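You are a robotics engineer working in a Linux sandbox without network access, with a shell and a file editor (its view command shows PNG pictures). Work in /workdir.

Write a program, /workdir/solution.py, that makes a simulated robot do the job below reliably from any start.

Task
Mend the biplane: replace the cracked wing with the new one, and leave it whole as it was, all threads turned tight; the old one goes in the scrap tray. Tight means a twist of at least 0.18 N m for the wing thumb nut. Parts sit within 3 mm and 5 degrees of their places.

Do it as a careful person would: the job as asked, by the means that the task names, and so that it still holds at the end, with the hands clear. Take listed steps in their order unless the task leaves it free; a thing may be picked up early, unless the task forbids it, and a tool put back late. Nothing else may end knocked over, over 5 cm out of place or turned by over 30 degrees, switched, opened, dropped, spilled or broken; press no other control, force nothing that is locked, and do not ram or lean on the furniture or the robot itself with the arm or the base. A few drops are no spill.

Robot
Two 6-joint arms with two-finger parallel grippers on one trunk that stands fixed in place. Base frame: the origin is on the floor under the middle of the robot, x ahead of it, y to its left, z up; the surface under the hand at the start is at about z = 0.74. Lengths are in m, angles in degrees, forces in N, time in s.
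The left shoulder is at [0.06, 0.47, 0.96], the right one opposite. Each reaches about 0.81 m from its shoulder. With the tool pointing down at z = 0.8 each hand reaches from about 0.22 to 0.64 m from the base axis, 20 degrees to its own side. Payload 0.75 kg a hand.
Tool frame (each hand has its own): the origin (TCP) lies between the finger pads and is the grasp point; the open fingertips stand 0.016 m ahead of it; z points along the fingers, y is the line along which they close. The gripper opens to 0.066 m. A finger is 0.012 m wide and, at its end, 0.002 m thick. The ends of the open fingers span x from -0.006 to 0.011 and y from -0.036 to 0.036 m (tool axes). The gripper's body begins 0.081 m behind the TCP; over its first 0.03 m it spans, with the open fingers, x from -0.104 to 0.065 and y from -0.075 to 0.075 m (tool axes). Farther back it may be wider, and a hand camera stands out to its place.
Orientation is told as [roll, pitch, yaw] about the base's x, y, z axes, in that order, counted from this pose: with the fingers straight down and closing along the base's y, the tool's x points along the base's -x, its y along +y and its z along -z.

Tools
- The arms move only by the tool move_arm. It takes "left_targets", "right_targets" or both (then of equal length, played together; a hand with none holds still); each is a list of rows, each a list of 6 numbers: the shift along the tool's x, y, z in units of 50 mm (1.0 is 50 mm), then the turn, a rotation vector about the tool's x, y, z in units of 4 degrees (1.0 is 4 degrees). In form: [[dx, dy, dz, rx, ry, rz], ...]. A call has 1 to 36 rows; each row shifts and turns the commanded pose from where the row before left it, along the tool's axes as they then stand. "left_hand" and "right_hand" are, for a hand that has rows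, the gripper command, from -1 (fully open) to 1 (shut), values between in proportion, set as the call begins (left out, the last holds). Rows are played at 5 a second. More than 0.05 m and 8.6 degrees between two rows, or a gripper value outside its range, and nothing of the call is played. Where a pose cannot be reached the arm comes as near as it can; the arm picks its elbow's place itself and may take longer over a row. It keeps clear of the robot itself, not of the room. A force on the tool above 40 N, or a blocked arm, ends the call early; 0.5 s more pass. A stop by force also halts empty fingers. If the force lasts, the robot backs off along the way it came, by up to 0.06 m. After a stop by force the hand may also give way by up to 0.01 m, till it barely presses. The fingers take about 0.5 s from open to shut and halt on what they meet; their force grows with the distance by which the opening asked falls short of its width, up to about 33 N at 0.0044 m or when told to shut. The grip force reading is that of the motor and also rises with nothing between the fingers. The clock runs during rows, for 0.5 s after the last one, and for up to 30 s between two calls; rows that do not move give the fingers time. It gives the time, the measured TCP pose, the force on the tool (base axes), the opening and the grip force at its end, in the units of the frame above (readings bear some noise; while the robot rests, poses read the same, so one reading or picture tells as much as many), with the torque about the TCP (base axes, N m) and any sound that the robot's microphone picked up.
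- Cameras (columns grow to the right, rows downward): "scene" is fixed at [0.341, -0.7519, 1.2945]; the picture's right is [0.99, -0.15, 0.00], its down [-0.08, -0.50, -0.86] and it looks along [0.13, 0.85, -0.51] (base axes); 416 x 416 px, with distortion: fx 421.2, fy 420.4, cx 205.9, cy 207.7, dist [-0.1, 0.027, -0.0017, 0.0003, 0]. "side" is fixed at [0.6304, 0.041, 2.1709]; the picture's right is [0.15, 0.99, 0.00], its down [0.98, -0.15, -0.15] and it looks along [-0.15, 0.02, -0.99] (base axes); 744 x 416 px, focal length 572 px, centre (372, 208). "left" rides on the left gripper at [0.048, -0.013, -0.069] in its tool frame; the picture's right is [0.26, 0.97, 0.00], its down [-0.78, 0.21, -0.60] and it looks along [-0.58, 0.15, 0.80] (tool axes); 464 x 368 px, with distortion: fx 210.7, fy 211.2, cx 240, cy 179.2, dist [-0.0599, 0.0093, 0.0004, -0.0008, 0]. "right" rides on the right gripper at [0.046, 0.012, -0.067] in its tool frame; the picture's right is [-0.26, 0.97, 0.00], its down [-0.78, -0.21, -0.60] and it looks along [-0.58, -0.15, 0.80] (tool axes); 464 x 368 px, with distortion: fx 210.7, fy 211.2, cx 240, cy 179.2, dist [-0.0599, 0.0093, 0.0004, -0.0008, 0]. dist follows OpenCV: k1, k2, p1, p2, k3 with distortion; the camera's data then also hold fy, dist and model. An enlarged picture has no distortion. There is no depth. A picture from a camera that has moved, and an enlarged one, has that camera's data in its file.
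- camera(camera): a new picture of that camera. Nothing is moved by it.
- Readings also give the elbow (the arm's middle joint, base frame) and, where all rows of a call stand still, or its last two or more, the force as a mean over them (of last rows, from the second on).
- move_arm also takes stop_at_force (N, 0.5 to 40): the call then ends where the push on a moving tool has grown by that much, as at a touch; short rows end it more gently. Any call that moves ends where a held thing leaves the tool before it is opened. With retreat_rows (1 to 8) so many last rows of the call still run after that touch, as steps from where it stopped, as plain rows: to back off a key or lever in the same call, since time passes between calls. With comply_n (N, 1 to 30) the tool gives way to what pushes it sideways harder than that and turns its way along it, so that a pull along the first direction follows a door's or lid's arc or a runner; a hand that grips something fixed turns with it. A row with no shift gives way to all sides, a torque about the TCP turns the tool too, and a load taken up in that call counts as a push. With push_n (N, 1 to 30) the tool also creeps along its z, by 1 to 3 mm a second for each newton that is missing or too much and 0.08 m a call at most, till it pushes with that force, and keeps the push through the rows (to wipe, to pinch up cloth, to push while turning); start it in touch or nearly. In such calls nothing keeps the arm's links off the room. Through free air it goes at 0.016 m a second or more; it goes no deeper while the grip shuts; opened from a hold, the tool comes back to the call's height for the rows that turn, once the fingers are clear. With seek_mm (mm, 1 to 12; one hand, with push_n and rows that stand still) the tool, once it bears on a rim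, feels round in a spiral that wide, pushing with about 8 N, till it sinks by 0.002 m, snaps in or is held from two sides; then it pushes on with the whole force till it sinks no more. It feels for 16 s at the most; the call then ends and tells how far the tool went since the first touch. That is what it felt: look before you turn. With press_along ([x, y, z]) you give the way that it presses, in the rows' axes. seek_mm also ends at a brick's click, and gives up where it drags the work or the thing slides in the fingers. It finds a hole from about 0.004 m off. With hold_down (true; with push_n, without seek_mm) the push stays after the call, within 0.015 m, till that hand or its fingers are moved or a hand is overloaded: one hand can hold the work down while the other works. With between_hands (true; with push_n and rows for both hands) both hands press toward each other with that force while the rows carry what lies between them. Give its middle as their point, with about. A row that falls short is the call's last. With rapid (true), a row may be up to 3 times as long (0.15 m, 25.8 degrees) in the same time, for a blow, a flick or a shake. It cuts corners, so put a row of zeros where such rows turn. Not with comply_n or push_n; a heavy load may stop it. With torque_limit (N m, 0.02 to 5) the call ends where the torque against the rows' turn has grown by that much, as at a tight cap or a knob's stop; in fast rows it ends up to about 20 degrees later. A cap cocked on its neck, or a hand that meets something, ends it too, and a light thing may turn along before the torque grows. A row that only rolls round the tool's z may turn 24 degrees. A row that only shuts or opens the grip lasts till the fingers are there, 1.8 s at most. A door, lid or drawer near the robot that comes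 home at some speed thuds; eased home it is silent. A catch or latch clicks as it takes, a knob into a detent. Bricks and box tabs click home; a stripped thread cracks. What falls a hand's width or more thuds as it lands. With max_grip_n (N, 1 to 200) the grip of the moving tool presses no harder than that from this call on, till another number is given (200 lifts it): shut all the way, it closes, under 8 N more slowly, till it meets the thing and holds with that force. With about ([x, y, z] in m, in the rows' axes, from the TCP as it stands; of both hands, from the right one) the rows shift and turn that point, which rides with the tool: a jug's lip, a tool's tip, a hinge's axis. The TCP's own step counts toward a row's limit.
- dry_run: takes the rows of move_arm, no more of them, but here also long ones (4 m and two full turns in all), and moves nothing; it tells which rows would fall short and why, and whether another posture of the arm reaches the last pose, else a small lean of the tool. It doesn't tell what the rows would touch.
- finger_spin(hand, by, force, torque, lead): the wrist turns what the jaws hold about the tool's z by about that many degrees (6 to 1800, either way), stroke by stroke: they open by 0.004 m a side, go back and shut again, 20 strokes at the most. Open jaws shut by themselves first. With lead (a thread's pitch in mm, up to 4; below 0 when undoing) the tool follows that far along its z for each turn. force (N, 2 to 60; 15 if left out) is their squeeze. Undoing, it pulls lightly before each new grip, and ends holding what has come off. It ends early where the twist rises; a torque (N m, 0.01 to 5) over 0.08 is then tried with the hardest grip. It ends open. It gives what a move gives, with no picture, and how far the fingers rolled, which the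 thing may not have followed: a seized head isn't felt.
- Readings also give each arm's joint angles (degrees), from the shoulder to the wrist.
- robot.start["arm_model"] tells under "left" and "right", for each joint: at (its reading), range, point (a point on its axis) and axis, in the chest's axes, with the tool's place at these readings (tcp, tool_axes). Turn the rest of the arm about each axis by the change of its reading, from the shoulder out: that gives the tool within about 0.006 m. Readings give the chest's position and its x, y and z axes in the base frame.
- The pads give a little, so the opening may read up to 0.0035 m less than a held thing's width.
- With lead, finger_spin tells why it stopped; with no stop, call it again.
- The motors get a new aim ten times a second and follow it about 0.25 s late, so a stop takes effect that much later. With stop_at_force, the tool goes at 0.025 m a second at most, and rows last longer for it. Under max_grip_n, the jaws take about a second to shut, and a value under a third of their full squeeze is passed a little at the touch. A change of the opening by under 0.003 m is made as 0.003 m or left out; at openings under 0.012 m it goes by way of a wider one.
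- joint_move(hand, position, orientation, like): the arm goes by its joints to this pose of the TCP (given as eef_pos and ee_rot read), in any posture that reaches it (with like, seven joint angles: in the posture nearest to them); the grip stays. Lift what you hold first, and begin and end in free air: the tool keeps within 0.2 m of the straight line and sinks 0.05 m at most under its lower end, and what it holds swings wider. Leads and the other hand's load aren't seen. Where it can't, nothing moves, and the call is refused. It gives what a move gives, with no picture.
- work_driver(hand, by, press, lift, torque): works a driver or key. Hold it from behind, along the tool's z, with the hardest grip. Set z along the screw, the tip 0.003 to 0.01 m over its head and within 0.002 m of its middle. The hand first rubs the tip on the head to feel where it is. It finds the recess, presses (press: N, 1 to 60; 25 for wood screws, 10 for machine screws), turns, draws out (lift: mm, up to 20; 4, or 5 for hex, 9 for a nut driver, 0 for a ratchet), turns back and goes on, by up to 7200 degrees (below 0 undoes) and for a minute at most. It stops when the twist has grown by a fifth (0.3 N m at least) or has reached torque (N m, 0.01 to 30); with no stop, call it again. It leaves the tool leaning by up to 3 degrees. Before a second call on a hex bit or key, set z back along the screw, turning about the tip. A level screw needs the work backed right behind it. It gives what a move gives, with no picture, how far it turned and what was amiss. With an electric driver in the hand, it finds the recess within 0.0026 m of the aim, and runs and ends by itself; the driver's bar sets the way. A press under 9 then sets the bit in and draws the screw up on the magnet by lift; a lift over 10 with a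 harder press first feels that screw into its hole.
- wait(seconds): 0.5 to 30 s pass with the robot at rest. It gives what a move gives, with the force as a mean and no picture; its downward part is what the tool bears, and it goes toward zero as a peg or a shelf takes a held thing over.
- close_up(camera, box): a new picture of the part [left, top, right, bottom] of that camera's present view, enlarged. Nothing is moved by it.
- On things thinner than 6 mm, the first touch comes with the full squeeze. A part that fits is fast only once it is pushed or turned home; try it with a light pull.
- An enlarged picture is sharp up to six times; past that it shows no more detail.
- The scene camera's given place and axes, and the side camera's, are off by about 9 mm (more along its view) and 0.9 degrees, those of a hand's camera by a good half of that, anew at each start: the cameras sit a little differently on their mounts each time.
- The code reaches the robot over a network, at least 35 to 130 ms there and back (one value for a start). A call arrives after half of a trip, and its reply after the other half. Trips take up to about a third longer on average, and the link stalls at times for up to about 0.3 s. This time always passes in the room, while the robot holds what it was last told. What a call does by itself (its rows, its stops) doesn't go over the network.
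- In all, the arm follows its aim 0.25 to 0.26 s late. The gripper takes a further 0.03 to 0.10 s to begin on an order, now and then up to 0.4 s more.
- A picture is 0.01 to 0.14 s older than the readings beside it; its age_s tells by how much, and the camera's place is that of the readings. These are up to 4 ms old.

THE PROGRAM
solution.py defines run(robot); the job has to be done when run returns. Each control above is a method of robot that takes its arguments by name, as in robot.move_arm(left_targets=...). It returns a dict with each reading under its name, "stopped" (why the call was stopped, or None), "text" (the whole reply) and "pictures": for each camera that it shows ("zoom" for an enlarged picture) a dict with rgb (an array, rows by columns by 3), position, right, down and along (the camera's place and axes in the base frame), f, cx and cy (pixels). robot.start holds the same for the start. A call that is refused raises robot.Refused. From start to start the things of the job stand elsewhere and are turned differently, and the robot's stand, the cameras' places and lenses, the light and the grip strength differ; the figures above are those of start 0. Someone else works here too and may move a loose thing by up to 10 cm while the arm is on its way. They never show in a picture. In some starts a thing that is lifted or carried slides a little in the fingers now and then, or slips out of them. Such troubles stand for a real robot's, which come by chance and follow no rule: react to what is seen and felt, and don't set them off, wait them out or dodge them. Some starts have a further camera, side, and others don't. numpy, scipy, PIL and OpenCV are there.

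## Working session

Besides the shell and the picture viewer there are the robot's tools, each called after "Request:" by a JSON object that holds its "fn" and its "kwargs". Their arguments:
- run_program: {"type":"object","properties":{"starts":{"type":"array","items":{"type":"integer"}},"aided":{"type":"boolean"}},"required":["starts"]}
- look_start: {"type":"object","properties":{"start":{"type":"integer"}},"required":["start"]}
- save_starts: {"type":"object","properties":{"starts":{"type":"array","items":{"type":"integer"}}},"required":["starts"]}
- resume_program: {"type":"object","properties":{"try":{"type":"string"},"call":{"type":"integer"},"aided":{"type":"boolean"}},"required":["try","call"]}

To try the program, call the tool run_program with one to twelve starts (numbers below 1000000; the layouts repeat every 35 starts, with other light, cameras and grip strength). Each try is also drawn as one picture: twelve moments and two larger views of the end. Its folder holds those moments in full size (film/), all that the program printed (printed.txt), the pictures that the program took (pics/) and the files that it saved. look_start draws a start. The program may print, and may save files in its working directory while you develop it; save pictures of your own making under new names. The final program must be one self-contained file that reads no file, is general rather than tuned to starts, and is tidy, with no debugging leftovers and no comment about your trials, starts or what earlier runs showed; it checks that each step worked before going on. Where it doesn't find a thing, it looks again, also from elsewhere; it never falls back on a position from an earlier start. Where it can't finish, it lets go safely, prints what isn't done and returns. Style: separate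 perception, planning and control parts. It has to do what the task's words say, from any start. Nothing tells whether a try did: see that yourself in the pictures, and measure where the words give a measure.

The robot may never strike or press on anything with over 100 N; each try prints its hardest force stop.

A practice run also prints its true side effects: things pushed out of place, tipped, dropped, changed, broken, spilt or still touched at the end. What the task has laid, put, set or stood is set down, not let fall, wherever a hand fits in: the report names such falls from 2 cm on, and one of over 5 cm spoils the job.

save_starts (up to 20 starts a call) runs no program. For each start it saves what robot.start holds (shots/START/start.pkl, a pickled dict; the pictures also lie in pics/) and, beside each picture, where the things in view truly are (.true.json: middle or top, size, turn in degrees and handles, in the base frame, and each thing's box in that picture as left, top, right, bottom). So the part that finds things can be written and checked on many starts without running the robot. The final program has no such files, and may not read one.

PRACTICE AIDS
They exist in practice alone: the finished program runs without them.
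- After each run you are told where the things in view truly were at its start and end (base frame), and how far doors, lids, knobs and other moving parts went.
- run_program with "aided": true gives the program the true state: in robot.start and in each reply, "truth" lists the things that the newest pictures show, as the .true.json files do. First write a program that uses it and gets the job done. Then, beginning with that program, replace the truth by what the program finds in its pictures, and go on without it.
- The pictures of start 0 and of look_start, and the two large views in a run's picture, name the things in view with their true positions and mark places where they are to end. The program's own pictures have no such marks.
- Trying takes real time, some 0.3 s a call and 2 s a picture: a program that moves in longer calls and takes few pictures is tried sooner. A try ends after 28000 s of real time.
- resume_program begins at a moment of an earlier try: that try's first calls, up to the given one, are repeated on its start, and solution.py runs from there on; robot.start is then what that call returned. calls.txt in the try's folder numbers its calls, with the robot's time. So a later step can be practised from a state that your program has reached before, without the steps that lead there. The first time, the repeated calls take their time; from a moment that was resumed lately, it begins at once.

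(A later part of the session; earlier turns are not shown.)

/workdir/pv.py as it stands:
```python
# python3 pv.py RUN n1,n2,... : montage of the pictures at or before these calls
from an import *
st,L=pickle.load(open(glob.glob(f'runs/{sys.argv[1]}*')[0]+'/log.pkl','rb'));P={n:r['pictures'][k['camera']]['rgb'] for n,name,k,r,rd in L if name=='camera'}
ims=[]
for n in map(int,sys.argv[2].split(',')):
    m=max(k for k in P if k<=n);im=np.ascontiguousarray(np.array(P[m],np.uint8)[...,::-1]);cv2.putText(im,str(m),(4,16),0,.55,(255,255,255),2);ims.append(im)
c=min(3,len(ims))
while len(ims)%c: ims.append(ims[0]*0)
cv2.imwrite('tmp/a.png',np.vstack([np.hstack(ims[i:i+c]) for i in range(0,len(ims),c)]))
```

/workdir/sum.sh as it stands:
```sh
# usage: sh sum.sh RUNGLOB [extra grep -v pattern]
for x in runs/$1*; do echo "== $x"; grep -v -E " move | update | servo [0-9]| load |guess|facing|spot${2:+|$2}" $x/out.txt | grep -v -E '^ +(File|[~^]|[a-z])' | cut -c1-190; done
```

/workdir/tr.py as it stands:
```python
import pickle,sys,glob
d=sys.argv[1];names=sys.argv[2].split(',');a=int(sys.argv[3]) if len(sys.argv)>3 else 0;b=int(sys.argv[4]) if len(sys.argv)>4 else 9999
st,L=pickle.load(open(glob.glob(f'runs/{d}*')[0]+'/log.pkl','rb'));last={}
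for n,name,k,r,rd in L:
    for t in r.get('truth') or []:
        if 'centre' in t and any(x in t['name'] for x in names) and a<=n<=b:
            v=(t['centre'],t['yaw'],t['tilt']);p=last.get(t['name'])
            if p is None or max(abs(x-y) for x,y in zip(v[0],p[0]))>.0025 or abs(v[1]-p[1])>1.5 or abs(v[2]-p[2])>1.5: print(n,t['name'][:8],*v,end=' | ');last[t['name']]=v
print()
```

```bash
cd /workdir && python3 tr.py 027_start52 fuselage; sh sum.sh 027_start52 "stroke|no sight thumb" | awk '$1>=200' | head -40
```

```text
1 biplane  [0.428, -0.029, 0.799] -143.0 0 | 40 biplane  [0.427, -0.028, 0.805] -143.0 1 | 41 biplane  [0.406, 0.001, 0.799] -143.0 0 | 62 biplane  [0.407, 0.003, 0.799] -141.0 0 | 81 biplane  [0.408, 0.006, 0.799] -140.0 0 | 113 biplane  [0.407, 0.009, 0.799] -139.0 0 | 306 biplane  [0.402, 0.012, 0.803] -139.0 3 | 308 biplane  [0.402, 0.011, 0.801] -137.0 2 | 310 biplane  [0.401, 0.009, 0.804] -138.0 2 | 311 biplane  [0.402, 0.008, 0.808] -137.0 2 | 318 biplane  [0.402, 0.007, 0.812] -138.0 2 | 319 biplane  [0.401, 0.009, 0.807] -138.0 2 | 321 biplane  [0.388, 0.026, 1.041] -138.0 1 | 322 biplane  [0.514, 0.208, 1.027] -54.0 4 | 324 biplane  [0.311, 0.255, 1.029] 16.0 4 | 326 biplane  [0.428, 0.075, 1.035] -124.0 4 | 328 biplane  [0.271, 0.13, 1.028] -1.0 11 | 330 biplane  [0.319, 0.13, 1.029] 0.0 19 | 332 biplane  [0.322, 0.5, 1.031] 0.0 19 | 334 biplane  [0.274, 0.501, 1.029] -1.0 12 | 336 biplane  [0.36, 0.768, 1.026] 11.0 5 | 338 biplane  [0.208, 0.647, 1.031] 62.0 5 | 340 biplane  [0.551, 0.351, 1.034] -41.0 4 | 342 biplane  [0.365, 0.401, 1.027] 9.0 4 | 344 biplane  [0.111, 0.749, 1.025] 26.0 5 | 346 biplane  [-0.007, 0.596, 1.028] 75.0 4 | 348 biplane  [0.431, 0.289, 1.028] -63.0 3 | 350 biplane  [0.272, 0.399, 1.03] -13.0 3 | 352 biplane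  [0.302, 0.501, 1.026] -3.0 3 | 361 biplane  [0.528, 0.376, 0.889] 27.0 3 | 362 biplane  [0.531, 0.376, 0.799] 27.0 0 | 363 biplane  [0.531, 0.376, 0.881] 27.0 2 | 364 biplane  [0.532, 0.379, 0.799] 27.0 0 | 365 biplane  [0.531, 0.38, 0.881] 27.0 1 | 366 biplane  [0.531, 0.382, 0.799] 27.0 0 | 367 biplane  [0.53, 0.382, 0.883] 27.0 1 | 368 biplane  [0.53, 0.382, 0.799] 28.0 0 | 369 biplane  [0.528, 0.383, 0.883] 28.0 0 | 370 biplane  [0.53, 0.384, 0.799] 28.0 0 | 371 biplane  [0.53, 0.384, 0.883] 28.0 1 | 372 biplane  [0.532, 0.384, 0.799] 28.0 0 | 373 biplane  [0.53, 0.385, 0.884] 28.0 1 | 374 biplane  [0.532, 0.385, 0.799] 28.0 0 | 375 biplane  [0.531, 0.385, 0.882] 29.0 0 | 376 biplane  [0.532, 0.385, 0.799] 29.0 0 | 377 biplane  [0.531, 0.385, 0.885] 29.0 1 | 378 biplane  [0.532, 0.385, 0.799] 29.0 0 | 379 biplane  [0.531, 0.386, 0.882] 29.0 1 | 380 biplane  [0.532, 0.384, 0.799] 29.0 0 | 
== runs/027_start52
210 no sight scrap tray 41 0.5
221 in tray [100.56  23.16] True
221 ===== 6 put on the new wing t 386.0
254 lined up 1 [0.1  0.08 0.08] [ 0.39 -0.1   0.07]
255 PROBE hover new wing off [0.9 1.1] z [0.862, 0.87] yaw 0.0 tilt 1 plane [0.405, 0.009, 0.799] -139.0 0
257 dip new wing 1.7 off [ 0.35 -0.56] pivot 0.8 [2.0, -2.2, 3.3]
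259 dip new wing 2.7 off [ 0.3 -0.8] pivot 0.8 [-5.3, 7.0, 1.6]
261 dip new wing 3.0 off [ 0.36 -0.73] pivot 0.8 [-0.6, 0.8, 1.5]
263 seat new wing 0.3 [2.8, -4.4, -0.9]
266 rise of new wing 153 0.23085903025288346
267 PROBE released new wing off [0.2 0.3] z [0.798, 0.804] yaw 0.0 tilt 0 plane [0.405, 0.009, 0.799] -139.0 0
267 ===== 7 put on the cabin t 445.9
281 no sight new wing 42 0.0
295 lined up 1 [ 0.36 -0.24 -0.04] [0.23 0.25 0.13]
296 PROBE hover cabin off [0.2 0.3] z [0.862, 0.898] yaw 0.0 tilt 1 plane [0.405, 0.009, 0.799] -139.0 0
298 dip cabin 1.1 off [0.4  0.41] pivot 0.2 [2.4, -1.3, 2.9]
300 dip cabin 3.5 off [0.46 0.44] pivot 0.3 [-3.4, 5.0, 1.1]
302 seat cabin 10.6 [2.7, -3.4, -0.5]
304 seat cabin 8.9 [-1.7, 2.6, 13.2]
305 PROBE caught cabin off [-0.6  1. ] z [0.813, 0.849] yaw 0.0 tilt 1 plane [0.405, 0.008, 0.799] -139.0 0
319 servo FAILED 12 4 [ 1.09  0.84 -0.03] [-0.15 -0.03 -0.09]
320 no sight new wing 42 0.54
320 SETBACK the biplane is not where it was last seen [379.26  35.51 798.  ]
360 SETBACK the biplane is nowhere to be seen [0. 0. 0.]
362 CUT stops so far: 1, the hardest at 58 N | stopped in row 6 (left hand): the force on the tool passed its limit at 58 N (the readings are from after the stop); the commanded pose is now 
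362 SETBACK the left hand was held up on its way [0. 0. 0.]
364 CUT stops so far: 2, the hardest at 58 N | stopped in row 6 (left hand): the force on the tool passed its limit at 46 N (the readings are from after the stop); the commanded pose is now 
364 SETBACK the left hand was held up on its way [0. 0. 0.]
366 CUT stops so far: 3, the hardest at 58 N | stopped in row 5 (left hand): the force on the tool passed its limit at 40 N (the readings are from after the stop); the commanded pose is now 
366 SETBACK the left hand was held up on its way [0. 0. 0.]
368 CUT stops so far: 4, the hardest at 58 N | stopped in row 6 (left hand): the force on the tool passed its limit at 46 N (the readings are from after the stop); the commanded pose is now 
368 SETBACK the left hand was held up on its way [0. 0. 0.]
370 CUT stops so far: 5, the hardest at 58 N | stopped in row 5 (left hand): the force on the tool passed its limit at 40 N (the readings are from after the stop); the commanded pose is now 
372 CUT stops so far: 6, the hardest at 58 N | stopped in row 6 (left hand): the force on the tool passed its limit at 46 N (the readings are from after the stop); the commanded pose is now 
374 CUT stops so far: 7, the hardest at 58 N | stopped in row 6 (left hand): the force on the tool passed its limit at 52 N (the readings are from after the stop); the commanded pose is now 
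376 CUT stops so far: 8, the hardest at 58 N | stopped in row 5 (left hand): the force on the tool passed its limit at 40 N (the readings are from after the stop); the commanded pose is now 
378 CUT stops so far: 9, the hardest at 58 N | stopped in row 6 (left hand): the force on the tool passed its limit at 47 N (the readings are from after the stop); the commanded pose is now 
380 CUT stops so far: 10, the hardest at 58 N | stopped in row 6 (left hand): the force on the tool passed its limit at 46 N (the readings are from after the stop); the commanded pose is now
```

```bash
cd /workdir && awk '$1>=320 && $1<=345' runs/027_start48/out.txt | grep -v "guess\|move" | cut -c1-150; awk '$1>=430 && $1<=458' runs/027_start48/out.txt | grep -v "guess\|move" | cut -c1-150; awk '$1>=272 && $1<=320' runs/027_start52/out.txt | cut -c1-150 | head -60; python3 pv.py 027_start48 326,328,333,341,344,456; cp tmp/a.png tmp/b.png; python3 pv.py 027_start52 279,304,320
```

```text
322 load thumb nut 49 0.62 [-0.1  -0.07  0.22  0.03  0.18  0.03]
322 update upper wing 84 0.92 [ 0.97  0.05 -1.97  0.38 -0.23 -0.05] 1.2
322 update biplane 26 0.61 [-0.58 -1.55  3.54  0.49 -0.78  0.1 ] 4.6
324 load thumb nut 49 0.72 [-0.01  0.02  0.04  0.06  0.09  0.45]
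324 update upper wing 60 0.67 [ 0.07  0.24 -0.64 -0.02 -0.07 -0.03] 1.4
326 load thumb nut 49 0.62 [-0.03 -0.03  0.01 -0.04 -0.05 -0.13]
326 update upper wing 58 0.57 [ 0.07 -0.04 -0.16 -0.08  0.06 -0.04] 0.5
326 no sight biplane 15 0.0
332 servo 6 1 [ 0.27 -0.12  0.21] [-0.15 -0.09 -0.11]
333 load thumb nut 52 0.62 [-0.07 -0.    0.11  0.09 -0.17 -0.07]
333 no sight upper wing 57 0.5
333 SETBACK the biplane is not where it was last seen [425.93 171.54 798.  ]
336 facing [(41, np.float64(0.73)), (39, np.float64(0.3))]
336 update upper wing 149 0.93 [ 0.01  0.01  0.88  0.35 -0.53  0.  ] 1.5
336 FOUND biplane [429.86 171.83 798.  ] 123 0 truth [[0.408, 0.161, 0.799], 124.0, 0, [0.74, 0.857]]
339 load thumb nut 47 0.62 [ 0.69  0.07 -0.41 -0.03  0.11 -2.97]
339 update upper wing 80 0.92 [ 2.04  2.67  0.61 -0.39  0.38  0.  ] 3.9
339 update biplane 37 0.75 [-0.02  0.9  -0.68  0.69 -0.51 -0.14] 1.6
341 load thumb nut 45 0.62 [ 0.07  0.    0.01  0.12 -0.3  -0.34]
341 no sight upper wing 56 0.25
341 SETBACK the biplane is not where it was last seen [427.06 172.25 798.  ]
344 facing [(39, np.float64(0.69)), (42, np.float64(0.27))]
344 update upper wing 145 0.91 [-0.   -0.    0.81 -0.14  0.35  0.  ] 1.3
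344 FOUND biplane [429.39 174.06 798.  ] -57 0 truth [[0.408, 0.161, 0.799], 124.0, 0, [0.74, 0.857]]
430 draw up 10.5 [0.14 0.23 0.22 0.17 0.18 0.22 0.24 0.21] [1.0, -1.3, 11.4] 33.1 0.8618
431 no load sight thumb nut 23 0.17
431 update upper wing 69 0.79 [ 0.27  0.83 -0.19 -0.15 -0.15 -4.89] 1.3
431 no sight biplane 14 0.29
435 update upper wing 146 0.95 [ 0.46 -1.   -0.03  0.14  0.01  8.41] 18.2
435 no sight biplane 19 0.0
435 update thumb nut 55 0.62 [ -0.47   0.65  -0.36   0.74   0.52 -13.31] 5.2
438 servo 3 0 [-0.91 -0.84 -0.8 ] [0.3  0.25 0.02]
456 draw up 13.5 [-0.01  0.06  0.02  0.05  0.03  0.02  0.04  0.03  0.14  0.07  0.05  0.04  0.13  0.04  0.06  0.09] [0.9, -0.4, 12.3] 33.4 0.8655
457 load thumb nut 52 0.62 [ 0.07  0.19  0.7  -0.18  0.08 -0.84]
457 no sight upper wing 61 0.4
457 SETBACK the biplane is not where it was last seen [424.2  173.15 798.  ]
272 move left [543.45 351.98 800.5 ] [ 0.96 -0.17 -0.45 -0.01 -0.05  0.09] [-4.3, 0.8, 0.7]
273 update cabin 118 0.95 [-0.3   0.03  0.13  0.35  0.05 -0.  ] 1.1
274 move left [543.4 351.9 775.5] [-0.5  -0.03  0.89 -0.04 -0.09  0.03] [6.2, -1.4, -1.8]
274 servo 0 0 [-0.47 -0.14  0.89] [-0.04 -0.09  0.03]
276 move left [543.99 351.73 794.7 ] [ 0.71  0.42  2.53  0.17 -0.25 -0.2 ] [10.4, -1.8, -2.6]
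277 load cabin 117 0.95 [ 0.02  0.18  0.57 -0.    0.08 -0.02]
278 move left [543.28 351.3  930.  ] [ 1.04  0.49  2.6   0.04 -0.23 -0.06] [-6.6, 1.2, -2.7]
279 move left [407.43   5.38 930.  ] [ 0.15  2.01 -7.82  0.6   0.42  0.16] [-8.2, 11.2, -2.5]
280 move left [407.43   5.38 903.12] [0.5  0.84 1.03 0.04 0.14 0.15] [-0.3, 1.1, -1.2]
281 load cabin 118 0.95 [ 0.27 -0.02 -0.08  0.04  0.33  0.02]
281 no sight new wing 42 0.0
281 update biplane 124 0.88 [-0.44  0.22  1.18 -0.39  0.04 -0.01] 2.1
282 move left [380.14  34.41 903.23] [-2.15 -1.12  3.2  -0.28 -0.04  0.02] [1.1, -1.2, -3.3]
283 load cabin 118 0.95 [-0.02  0.01  0.02 -0.27 -0.05 -0.03]
283 update new wing 55 0.82 [-0.24  0.49  0.33 -1.29  0.36  0.06] 1.1
283 update biplane 112 0.92 [ 0.31  0.19 -1.81  0.68  0.25  0.23] 3.2
284 move left [380.14  34.28 896.71] [-0.63 -1.24  2.86 -0.45 -0.22  0.09] [-2.7, 2.7, -4.6]
285 load cabin 117 0.95 [-0.06 -0.01  0.06  0.09 -0.09  0.04]
285 update new wing 64 0.88 [-0.07  0.4  -0.17  0.12 -0.29 -0.  ] 2.4
285 update biplane 112 0.93 [ 0.36 -0.06 -1.84  0.63  0.13  0.2 ] 5.0
287 move left [380.51  33.54 897.6 ] [-1.15  0.42  0.92  0.07 -0.07 -0.06] [5.4, -7.4, -0.5]
289 move left [380.38  33.73 895.61] [-0.39 -0.29 -0.28 -0.18  0.06 -0.05] [1.1, -1.0, -0.9]
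294 servo 9 2 [ 0.37  0.16 -0.04] [-0.25  0.01  0.15]
295 load cabin 118 0.95 [-0.04  0.   -0.02 -0.02 -0.1   0.01]
295 update new wing 43 0.75 [-0.11  0.07  0.85 -1.08  0.99 -0.22] 1.0
295 update biplane 113 0.93 [ 0.48  0.33 -1.87  0.86  0.12  0.19] 4.3
295 lined up 1 [ 0.36 -0.24 -0.04] [0.23 0.25 0.13]
296 PROBE hover cabin off [0.2 0.3] z [0.862, 0.898] yaw 0.0 tilt 1 plane [0.405, 0.009, 0.799] -139.0 0
298 load cabin 117 0.95 [-0.03 -0.01  0.04  0.03 -0.02 -0.02]
298 dip cabin 1.1 off [0.4  0.41] pivot 0.2 [2.4, -1.3, 2.9]
300 load cabin 118 0.95 [ 0.08  0.   -0.    0.03  0.14  0.03]
300 dip cabin 3.5 off [0.46 0.44] pivot 0.3 [-3.4, 5.0, 1.1]
301 move left [380.01  34.2  836.13] [ 0.15  1.49 -0.77  0.4   0.03 -0.11] [2.7, -3.4, -0.5]
302 load cabin 108 0.88 [ 0.2   0.31 11.84 -0.78  2.47 -0.12]
302 seat cabin 10.6 [2.7, -3.4, -0.5]
303 move left [379.65  34.03 821.93] [ -1.16   1.68 -13.43   0.67   0.42  -0.27] [-1.7, 2.6, 13.2]
304 load cabin 104 0.85 [ 0.09  0.01 -0.03 -0.11  0.13 -0.01]
304 seat cabin 8.9 [-1.7, 2.6, 13.2]
305 PROBE caught cabin off [-0.6  1. ] z [0.813, 0.849] yaw 0.0 tilt 1 plane [0.405, 0.008, 0.799] -139.0 0
306 move left [379.7   34.06 847.96] [ 1.94 -1.76  5.35 -0.42 -0.34  0.22] [0.4, -0.7, -4.5]
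307 load cabin 107 0.85 [-0.08 -0.03  0.02  0.06 -0.09  0.  ]
307 update new wing 91 0.91 [ 0.51  4.58  6.08  2.82 -0.   -0.38] 219.2
307 update new wing 91 0.91 [ 0.51  4.58  6.08  2.82  0.   -0.38] 210.2
307 update biplane 58 0.56 [ 2.65 -1.91  0.35 -0.46 -0.13  1.18] 1.5
308 move left [377.02  32.49 846.91] [ 0.01 -1.6   6.05 -0.34 -0.24 -0.18] [6.1, -7.9, -3.3]
309 move left [377.02  32.49 846.91] [ 0.21 -1.09  4.14 -0.34 -0.38  0.03] [5.8, -8.2, -3.8]
310 move left [377.02  32.49 846.91] [ 0.6  -0.59  3.65 -0.27 -0.31 -0.08] [-0.5, 0.6, -6.4]
311 move left [377.02  32.49 846.91] [ 0.18  0.69 -0.42  0.07  0.05 -0.2 ] [-1.7, 3.1, -5.6]
319 servo FAILED 12 4 [ 1.09  0.84 -0.03] [-0.15 -0.03 -0.09]
320 load cabin 108 0.87 [ 0.03  0.   -0.01 -0.   -0.04  0.03]
320 no sight new wing 42 0.54
320 update biplane 59 0.59 [ 3.34  1.1   4.91  0.3  -0.28  1.45] 316.2
320 update biplane 59 0.59 [ 3.34  1.1   4.91  0.3  -0.28  1.45] 116.7
320 SETBACK the biplane is not where it was last seen [379.26  35.51 798.  ]
```

View /workdir/tmp/b.png

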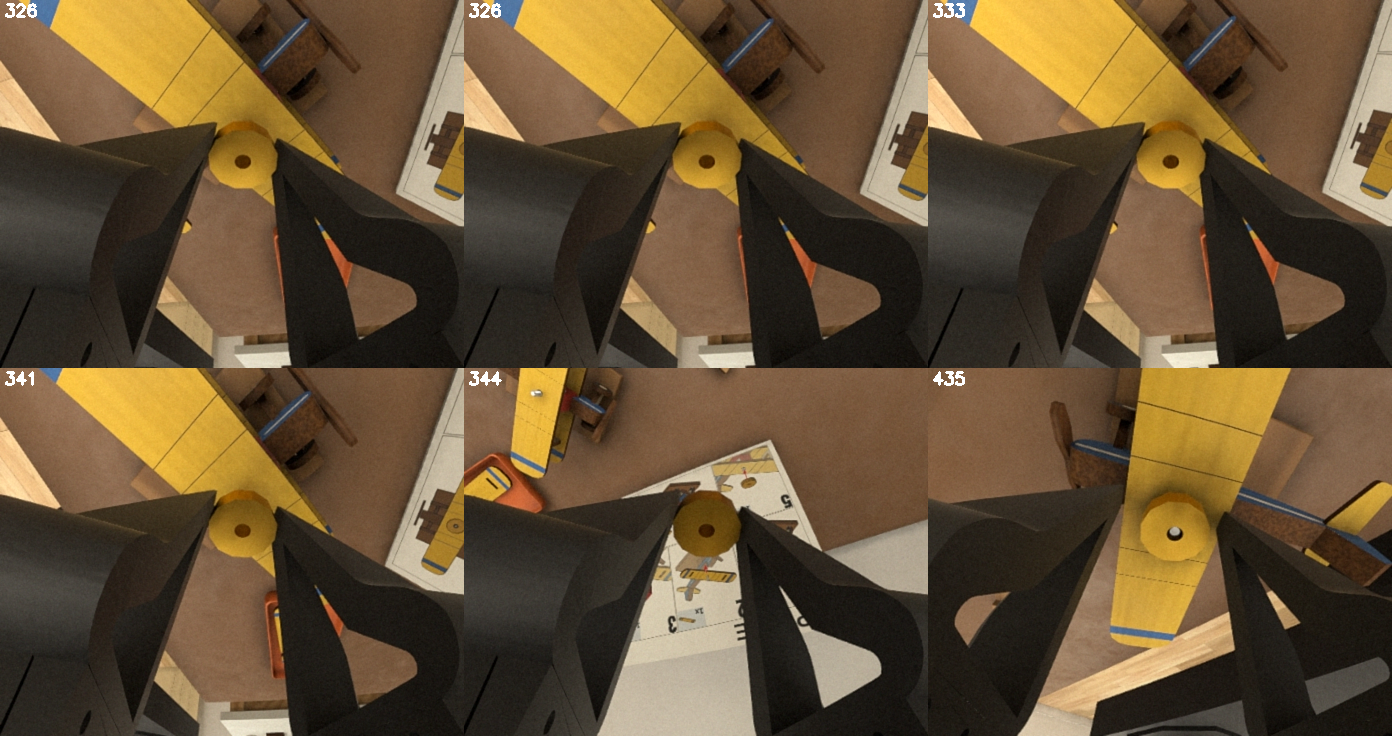

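View /workdir/tmp/a.png

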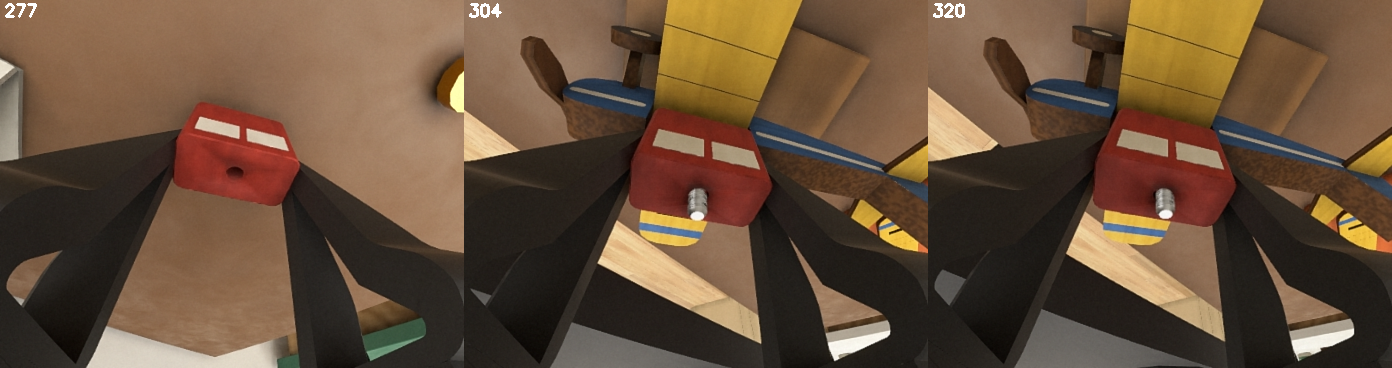

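```bash
cd /workdir && wc -l src/*.py && cat src/a_geometry.py src/b_kit.py
```

```text
   92 src/a_geometry.py
  232 src/b_kit.py
  154 src/c_vision.py
   91 src/d_map.py
  104 src/e_chart.py
  192 src/f_eyes.py
   67 src/g_arm.py
  285 src/h_hand.py
  119 src/i_plan.py
   86 src/j_scout.py
  194 src/k_work.py
  154 src/l_nut.py
   42 src/m_scrap.py
  180 src/n_job.py
   58 src/z_dev.py
 2050 total
import cv2
import numpy as np
from scipy.ndimage import map_coordinates
from scipy.spatial import ConvexHull
from scipy.spatial.transform import Rotation

# =============================================================================
# Geometry helpers. Poses are 4x4 matrices, lengths metres, yaws degrees.
# =============================================================================

MM = 0.001
TOOL_DOWN = np.diag([-1.0, 1.0, -1.0])


def pose(rotation=None, position=(0.0, 0.0, 0.0)):
    matrix = np.eye(4)
    matrix[:3, 3] = position
    if rotation is not None:
        matrix[:3, :3] = rotation
    return matrix


def shift(x=0.0, y=0.0, z=0.0):
    return pose(None, (x, y, z))


def turn(axis, degrees):
    return pose(Rotation.from_euler(axis, degrees, degrees=True).as_matrix())


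def flat(x, y, z, yaw):
    """A level pose."""
    return shift(x, y, z) @ turn("z", yaw)


def down(x, y, z, yaw, lean=0.0):
    """A pose of the tool that points down, leaning about the line along which the fingers close."""
    return flat(x, y, z, yaw) @ turn("y", lean) @ pose(TOOL_DOWN)


def inverse(matrix):
    rotation = matrix[:3, :3].T
    return pose(rotation, -rotation @ matrix[:3, 3])


def apply(matrix, points):
    return np.asarray(points, float) @ matrix[:3, :3].T + matrix[:3, 3]


def from_vector(vector):
    """The pose of a shift and a rotation vector."""
    return pose(cv2.Rodrigues(np.array(vector[3:], float))[0], vector[:3])


def to_vector(matrix):
    return np.r_[matrix[:3, 3], Rotation.from_matrix(matrix[:3, :3]).as_rotvec()]


def difference(goal, now):
    """Shift and rotation vector from one pose to another, in base axes."""
    return np.r_[goal[:3, 3] - now[:3, 3], Rotation.from_matrix(goal[:3, :3] @ now[:3, :3].T).as_rotvec()]


def orthonormal(matrix):
    u, _, v = np.linalg.svd(matrix)
    return u @ v


def yaw_of(matrix):
    return bearing(matrix[:2, 0])


def tilt_of(matrix):
    return float(np.degrees(np.arccos(np.clip(abs(matrix[2, 2]), 0.0, 1.0))))


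def at_height(matrix, z):
    return shift(z=z - matrix[2, 3]) @ matrix


def bearing(vector):
    return float(np.degrees(np.arctan2(vector[1], vector[0])))


def wrap(degrees, period=360.0):
    return (degrees + period / 2) % period - period / 2


def norm(vector):
    return float(np.linalg.norm(vector))


# =============================================================================
# The kit: shapes of the things, in millimetres. A part's origin is the middle
# of the hole in its top face, with x along the wings' span and y to the tail.
# =============================================================================

TABLE = 0.74

# Weights of red, green and blue under which an edge shows best.
YELLOW, RED, BLUE = (0.4, 0.4, -0.8), (0.7, -0.9, 0.2), (-0.6, 0.0, 0.6)
SILVER, ORANGE, GREY = (-0.3, 0.0, 1.0), (1.0, -0.5, -0.5), (0.45, 0.35, 0.2)


def segment(a, b, side, colour, step=2.0, trim=0.8):
    """Samples of a straight edge: point, tangent, the side on which the colour is stronger, the colour."""
    a, b = np.array(a, float), np.array(b, float)
    length = norm(b - a)
    tangent = (b - a) / length
    count = max(1, round((length - 2 * trim) / step))
    along = trim + (np.arange(count) + 0.5) / count * (length - 2 * trim)
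    side = np.array(side, float) - tangent * (tangent @ side)
    return [np.r_[(a + tangent * d) * MM, tangent, side / norm(side), colour] for d in along]


def arc(radius, z, degrees, outward, colour):
    """Samples of a level circle about the origin."""
    return [np.r_[radius * c * MM, radius * s * MM, z * MM, -s, c, 0, outward * c, outward * s, 0, colour]
            for c, s in zip(np.cos(np.radians(degrees)), np.sin(np.radians(degrees)))]


def hole_edges(radius, colour, z=0.0):
    return arc(radius, z, np.arange(0, 360, 20), 1, colour)


def rounded(half_x, half_y, radius):
    """The corners of a rounded rectangle, counter-clockwise."""
    corners = []
    for quarter, (a, b) in enumerate(((1, 1), (-1, 1), (-1, -1), (1, -1))):
        for angle in np.radians(90 * quarter + np.array([0, 30, 60, 90])):
            corners.append((a * (half_x - radius) + radius * np.cos(angle), b * (half_y - radius) + radius * np.sin(angle)))
    return np.array(corners)


def block(x, y, z):
    """The corners, in metres, of a box with these three ranges."""
    return np.array([(a, b, c) for a in x for b in y for c in z]) * MM


def outline_edges(outline, colour, step, z=0.0):
    """Samples of each side of a level, counter-clockwise polygon."""
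    return [segment((*a, z), (*b, z), (a[1] - b[1], b[0] - a[0], 0), colour, step, 0.4)
            for a, b in zip(outline, np.roll(outline, -1, 0))]


def prism(outline, height):
    return np.array([(x, y, z) for x, y in outline for z in (0, -height)]) * MM


class Shape:
    """What a thing looks like: a level patch of its paint, the convex solids that it fills, and its edges."""

    def __init__(self, paint, patch, solids, samples=(), symmetry=180.0, patch_height=0.0):
        self.paint, self.patch, self.patch_height = paint, patch * MM, patch_height * MM
        self.solids, self.samples, self.symmetry = solids, np.array(samples), symmetry

    def edges(self, eye):
        """The edges that show from this point."""
        return self.samples

    def fine_yaws(self):
        """The turns to try round a good guess; a near-round thing may have any."""
        return np.arange(-15, 15, 3) if self.symmetry < 90 else (0, -1.5, 1.5, -3, 3)


def wing_shape(half_span, strutted, cracked_at=np.inf):
    edges = hole_edges(3.3, YELLOW)
    for a in (1, -1):
        for b in (1, -1):
            edges += segment((0, b * 23, 0), (a * (half_span - 22), b * 23, 0), (0, -b, 0), YELLOW, step=3)
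            middle = np.array([a * (half_span - 15), b * 8, 0])
            tip = [middle + 15 * np.array([a * np.cos(t), b * np.sin(t), 0]) for t in np.radians([0, 30, 60])]
            for p, q in zip(tip, tip[1:]):
                edges += segment(p, q, middle - p, YELLOW)
            if not strutted:
                edges += segment((a * (62 + b * 3.4), -12.4, 0), (a * (62 + b * 3.4), 12.4, 0), (a * b, 0, 0), YELLOW)
                edges += segment((a * 58.6, b * 12.4, 0), (a * 65.4, b * 12.4, 0), (0, b, 0), YELLOW)
        edges += segment((a * half_span, -8, 0), (a * half_span, 8, 0), (-a, 0, 0), YELLOW)
        for inset, side in ((22.35, -a), (13.5, a)):
            x = a * (half_span - inset)
            edges += segment((x, -20.5, 0), (x, 20.5, 0), (side, 0, 0), YELLOW)
    solids = [block((-half_span, half_span), (-23, 23), (-6, 0))]
    solids += [block((x - 3, x + 3), (-12, 12), (-48, -6)) for x in (-62, 62) if strutted]
    return Shape("yellow", rounded(half_span, 23, 15), solids, [edge for edge in edges if edge[0] < cracked_at * MM],
                 symmetry=360.0 if np.isfinite(cracked_at) else 180.0)


def nut_shape():
    angles = np.radians(np.arange(0, 360, 30))
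    knob = 14.05 * np.c_[np.cos(angles), np.sin(angles)]
    edges = sum(outline_edges(knob, YELLOW, 1.6), hole_edges(3.15, YELLOW))
    return Shape("yellow", knob, [prism(knob, 9)], edges, symmetry=30.0)


def tray_shape():
    rim = rounded(135, 60, 14)
    return Shape("orange", rim, [], sum(outline_edges(rim, ORANGE, 6), []))


class Cabin(Shape):
    """A block with a rounded top edge, known by its silhouette."""

    FILLET = 1.7 * MM

    def __init__(self):
        outline = rounded(12.1, 22.65, 4.1)
        super().__init__("red", outline, [prism(outline, 36)], hole_edges(3.0, RED, z=-1.6))
        self.tops, self.feet = (outline_edges(outline, RED, 1.5, z) for z in (0, -36))
        self.corners = [segment((*p, 0), (*p, -36), (*-p, 0), RED, 3, 3) for p in outline]

    def edges(self, eye):
        facing = [(eye - side[0][:3]) @ side[0][6:9] < 0 for side in self.tops]
        tops, others = [], list(self.samples)
        for k, faces_eye in enumerate(facing):
            tops += [] if faces_eye else self.tops[k]
            others += (self.feet[k] if faces_eye else []) + (self.corners[k] if faces_eye != facing[k - 1] else [])
        tops = np.array(tops)
        outward = np.cross(tops[:, 3:6], eye - tops[:, :3])
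        tops[:, :3] += self.FILLET * (tops[:, 6:9] - (0, 0, 1) + outward / np.linalg.norm(outward, axis=1)[:, None])
        return np.vstack([tops, others])


class Fuselage(Shape):
    """The origin is at the foot of the stud, on the floor of the notch that takes the lower wing."""

    def __init__(self):
        tailplane = np.array([(43, 112), (43, 127), (-43, 127), (-43, 112), (-9, 100), (9, 100)])
        solids = [block((-9, 9), (-56, -23.5), (-10, 21.8)), block((-9, 9), (23.5, 98), (-10, 21.8)),
                  block((-9, 9), (105, 132), (10, 50)), block((-3, 3), (-3, 3), (0, 59)),
                  block((-36, 36), (-65, -57), (5, 25)), block((-55, 55), (-51, 100), (-58, -46))]
        super().__init__("yellow", tailplane, solids, symmetry=360.0, patch_height=17.6)
        self.flanks = {}
        for s in (1, -1):
            x, tops = s * 8.9, ((-50, -26), (26, 92))
            near, far = segment((x, -21, 0), (x, 21, 0), (0, 0, -1), BLUE), []
            for front, back in tops:
                near += segment((x, front, 21.8), (x, back, 21.8), (s, 0, -1), BLUE)
                far += segment((x, front, 21.8), (x, back, 21.8), (s, 0, 0), GREY, step=4)
            for y in (-23.5, 23.5):
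                near += segment((x, y, 3), (x, y, 20), (0, y, 0), BLUE, step=1.5)
            tail = segment((s * 24, 127.2, 17.6), (s * 38, 127.2, 17.6), (0, -1, 0), YELLOW, step=1.5)
            tail += segment((s * 16, 102.7, 17.6), (s * 37, 110.5, 17.6), (0, 1, 0), YELLOW)
            tail += segment((s * 43.5, 113, 17.6), (s * 43.5, 121, 17.6), (-s, 0, 0), YELLOW)
            self.flanks[s] = near, far, tail

    def edges(self, eye):
        edges = []
        for s, (near, far, tail) in self.flanks.items():
            edges += tail + (near if s * eye[0] > 20 * MM else far if s * eye[0] < 9 * MM else [])
        toward, fan = bearing(eye), np.linspace(-75, 75, 9)
        edges += arc(3, 49, toward + fan, -1, SILVER) + arc(3, 57.8, toward + 180 + fan, -1, SILVER)
        for angle in np.radians([toward - 90, toward + 90]):
            rim = 3 * np.array([np.cos(angle), np.sin(angle), 0])
            edges += segment(rim + (0, 0, 49), rim + (0, 0, 57), -rim, SILVER, step=1.0)
        return np.array(edges)


class Fingers:
    """The fingers at an opening, in the tool's frame."""

    LINES = (((8.52, 2.51, 15.0), (13.19, 12.45, -8.0), (1, 0.3, 0.3), 2.0),
             ((8.0, 0.05, 16.06), (-1.0, -0.1, 15.9), (0, -1, 0.3), 1.0),
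             ((-2.47, 0.19, 13.0), (-21.63, 5.55, -40.0), (-0.5, -1, 0.3), 3.0))
    CORNERS = ((8.5, 0, 16), (8.5, 2.5, 16), (-2, 0, 16), (-2, 2.5, 16), (20, 26, -40), (20, 60, -50),
               (-30, 7, -62), (-30, 60, -62), (-22, 5, -40))

    def __init__(self, opening):
        self.samples, self.solids = [], []
        gap = np.array([0, opening / MM / 2, 0])
        for mirror in np.array([(1, 1, 1), (1, -1, 1)]):
            self.solids.append((self.CORNERS + gap) * mirror * MM)
            for a, b, side, step in self.LINES:
                self.samples += segment((a + gap) * mirror, (b + gap) * mirror, side * mirror, GREY, step, 0.5)

    def edges(self, eye):
        return np.array(self.samples)


class Thing:
    """A thing of the job: the height of its origin, the thing that it is mounted on, and its slant if it lies askew."""

    def __init__(self, name, shape, level):
        self.name, self.shape, self.level = name, shape, level
        self.carrier, self.slant = None, None


class Part(Thing):
    """A thing that goes on the stud, with its top at `seat` above the table and a hole `bore` long.

    With its top at `gate` it enters the notch, the slots or the thread.
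    It is held across `width`, with the TCP `aside` from its hole and the fingertips `depth` under its top.
    """

    def __init__(self, name, shape, seat, gate, height, bore, width, aside, depth):
        super().__init__(name, shape, TABLE + seat * MM)
        self.seat, self.gate = self.level, TABLE + gate * MM
        self.height, self.bore, self.width, self.aside, self.depth = np.array([height, bore, width, aside, depth]) * MM


STUD_TIP, NOTCH_FLOOR, PLANE_MIDDLE = TABLE + 0.117, TABLE + 0.058, np.array([0.0, 0.034, 0.0])
REST_TOP, TRAY_RIM, TRAY_FLOOR = TABLE + 0.014, TABLE + 0.022, TABLE + 0.004


class Kit:
    def __init__(self):
        self.plane = Thing("biplane", Fuselage(), NOTCH_FLOOR)
        self.tray = Thing("scrap tray", tray_shape(), TRAY_RIM)
        self.old_wing = Part("cracked wing", wing_shape(100, False, cracked_at=38), 64, 86, 6, 6, 46, 28, 17)
        self.new_wing = Part("new wing", wing_shape(100, False), 64, 86, 6, 6, 46, 28, 17)
        self.cabin = Part("cabin", Cabin(), 100, 116, 36, 36, 45, 3, 16.5)
        self.upper_wing = Part("upper wing", wing_shape(112, True), 106, 112, 48, 6, 46, 28, 17)
        self.nut = Part("thumb nut", nut_shape(), 119, 125, 13, 13, 28, 0, 10.8)
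        self.parts = [self.old_wing, self.new_wing, self.cabin, self.upper_wing, self.nut]
        self.wings = [self.old_wing, self.new_wing, self.upper_wing]
        self.things = [self.plane, self.tray] + self.parts
        self.new_wing.level = REST_TOP + self.new_wing.height
        for part in (self.old_wing, self.cabin, self.upper_wing, self.nut):
            part.carrier = self.plane

    def mounted(self):
        """The parts on the plane, from the bottom up."""
        return [part for part in self.parts if part.carrier is self.plane]
```

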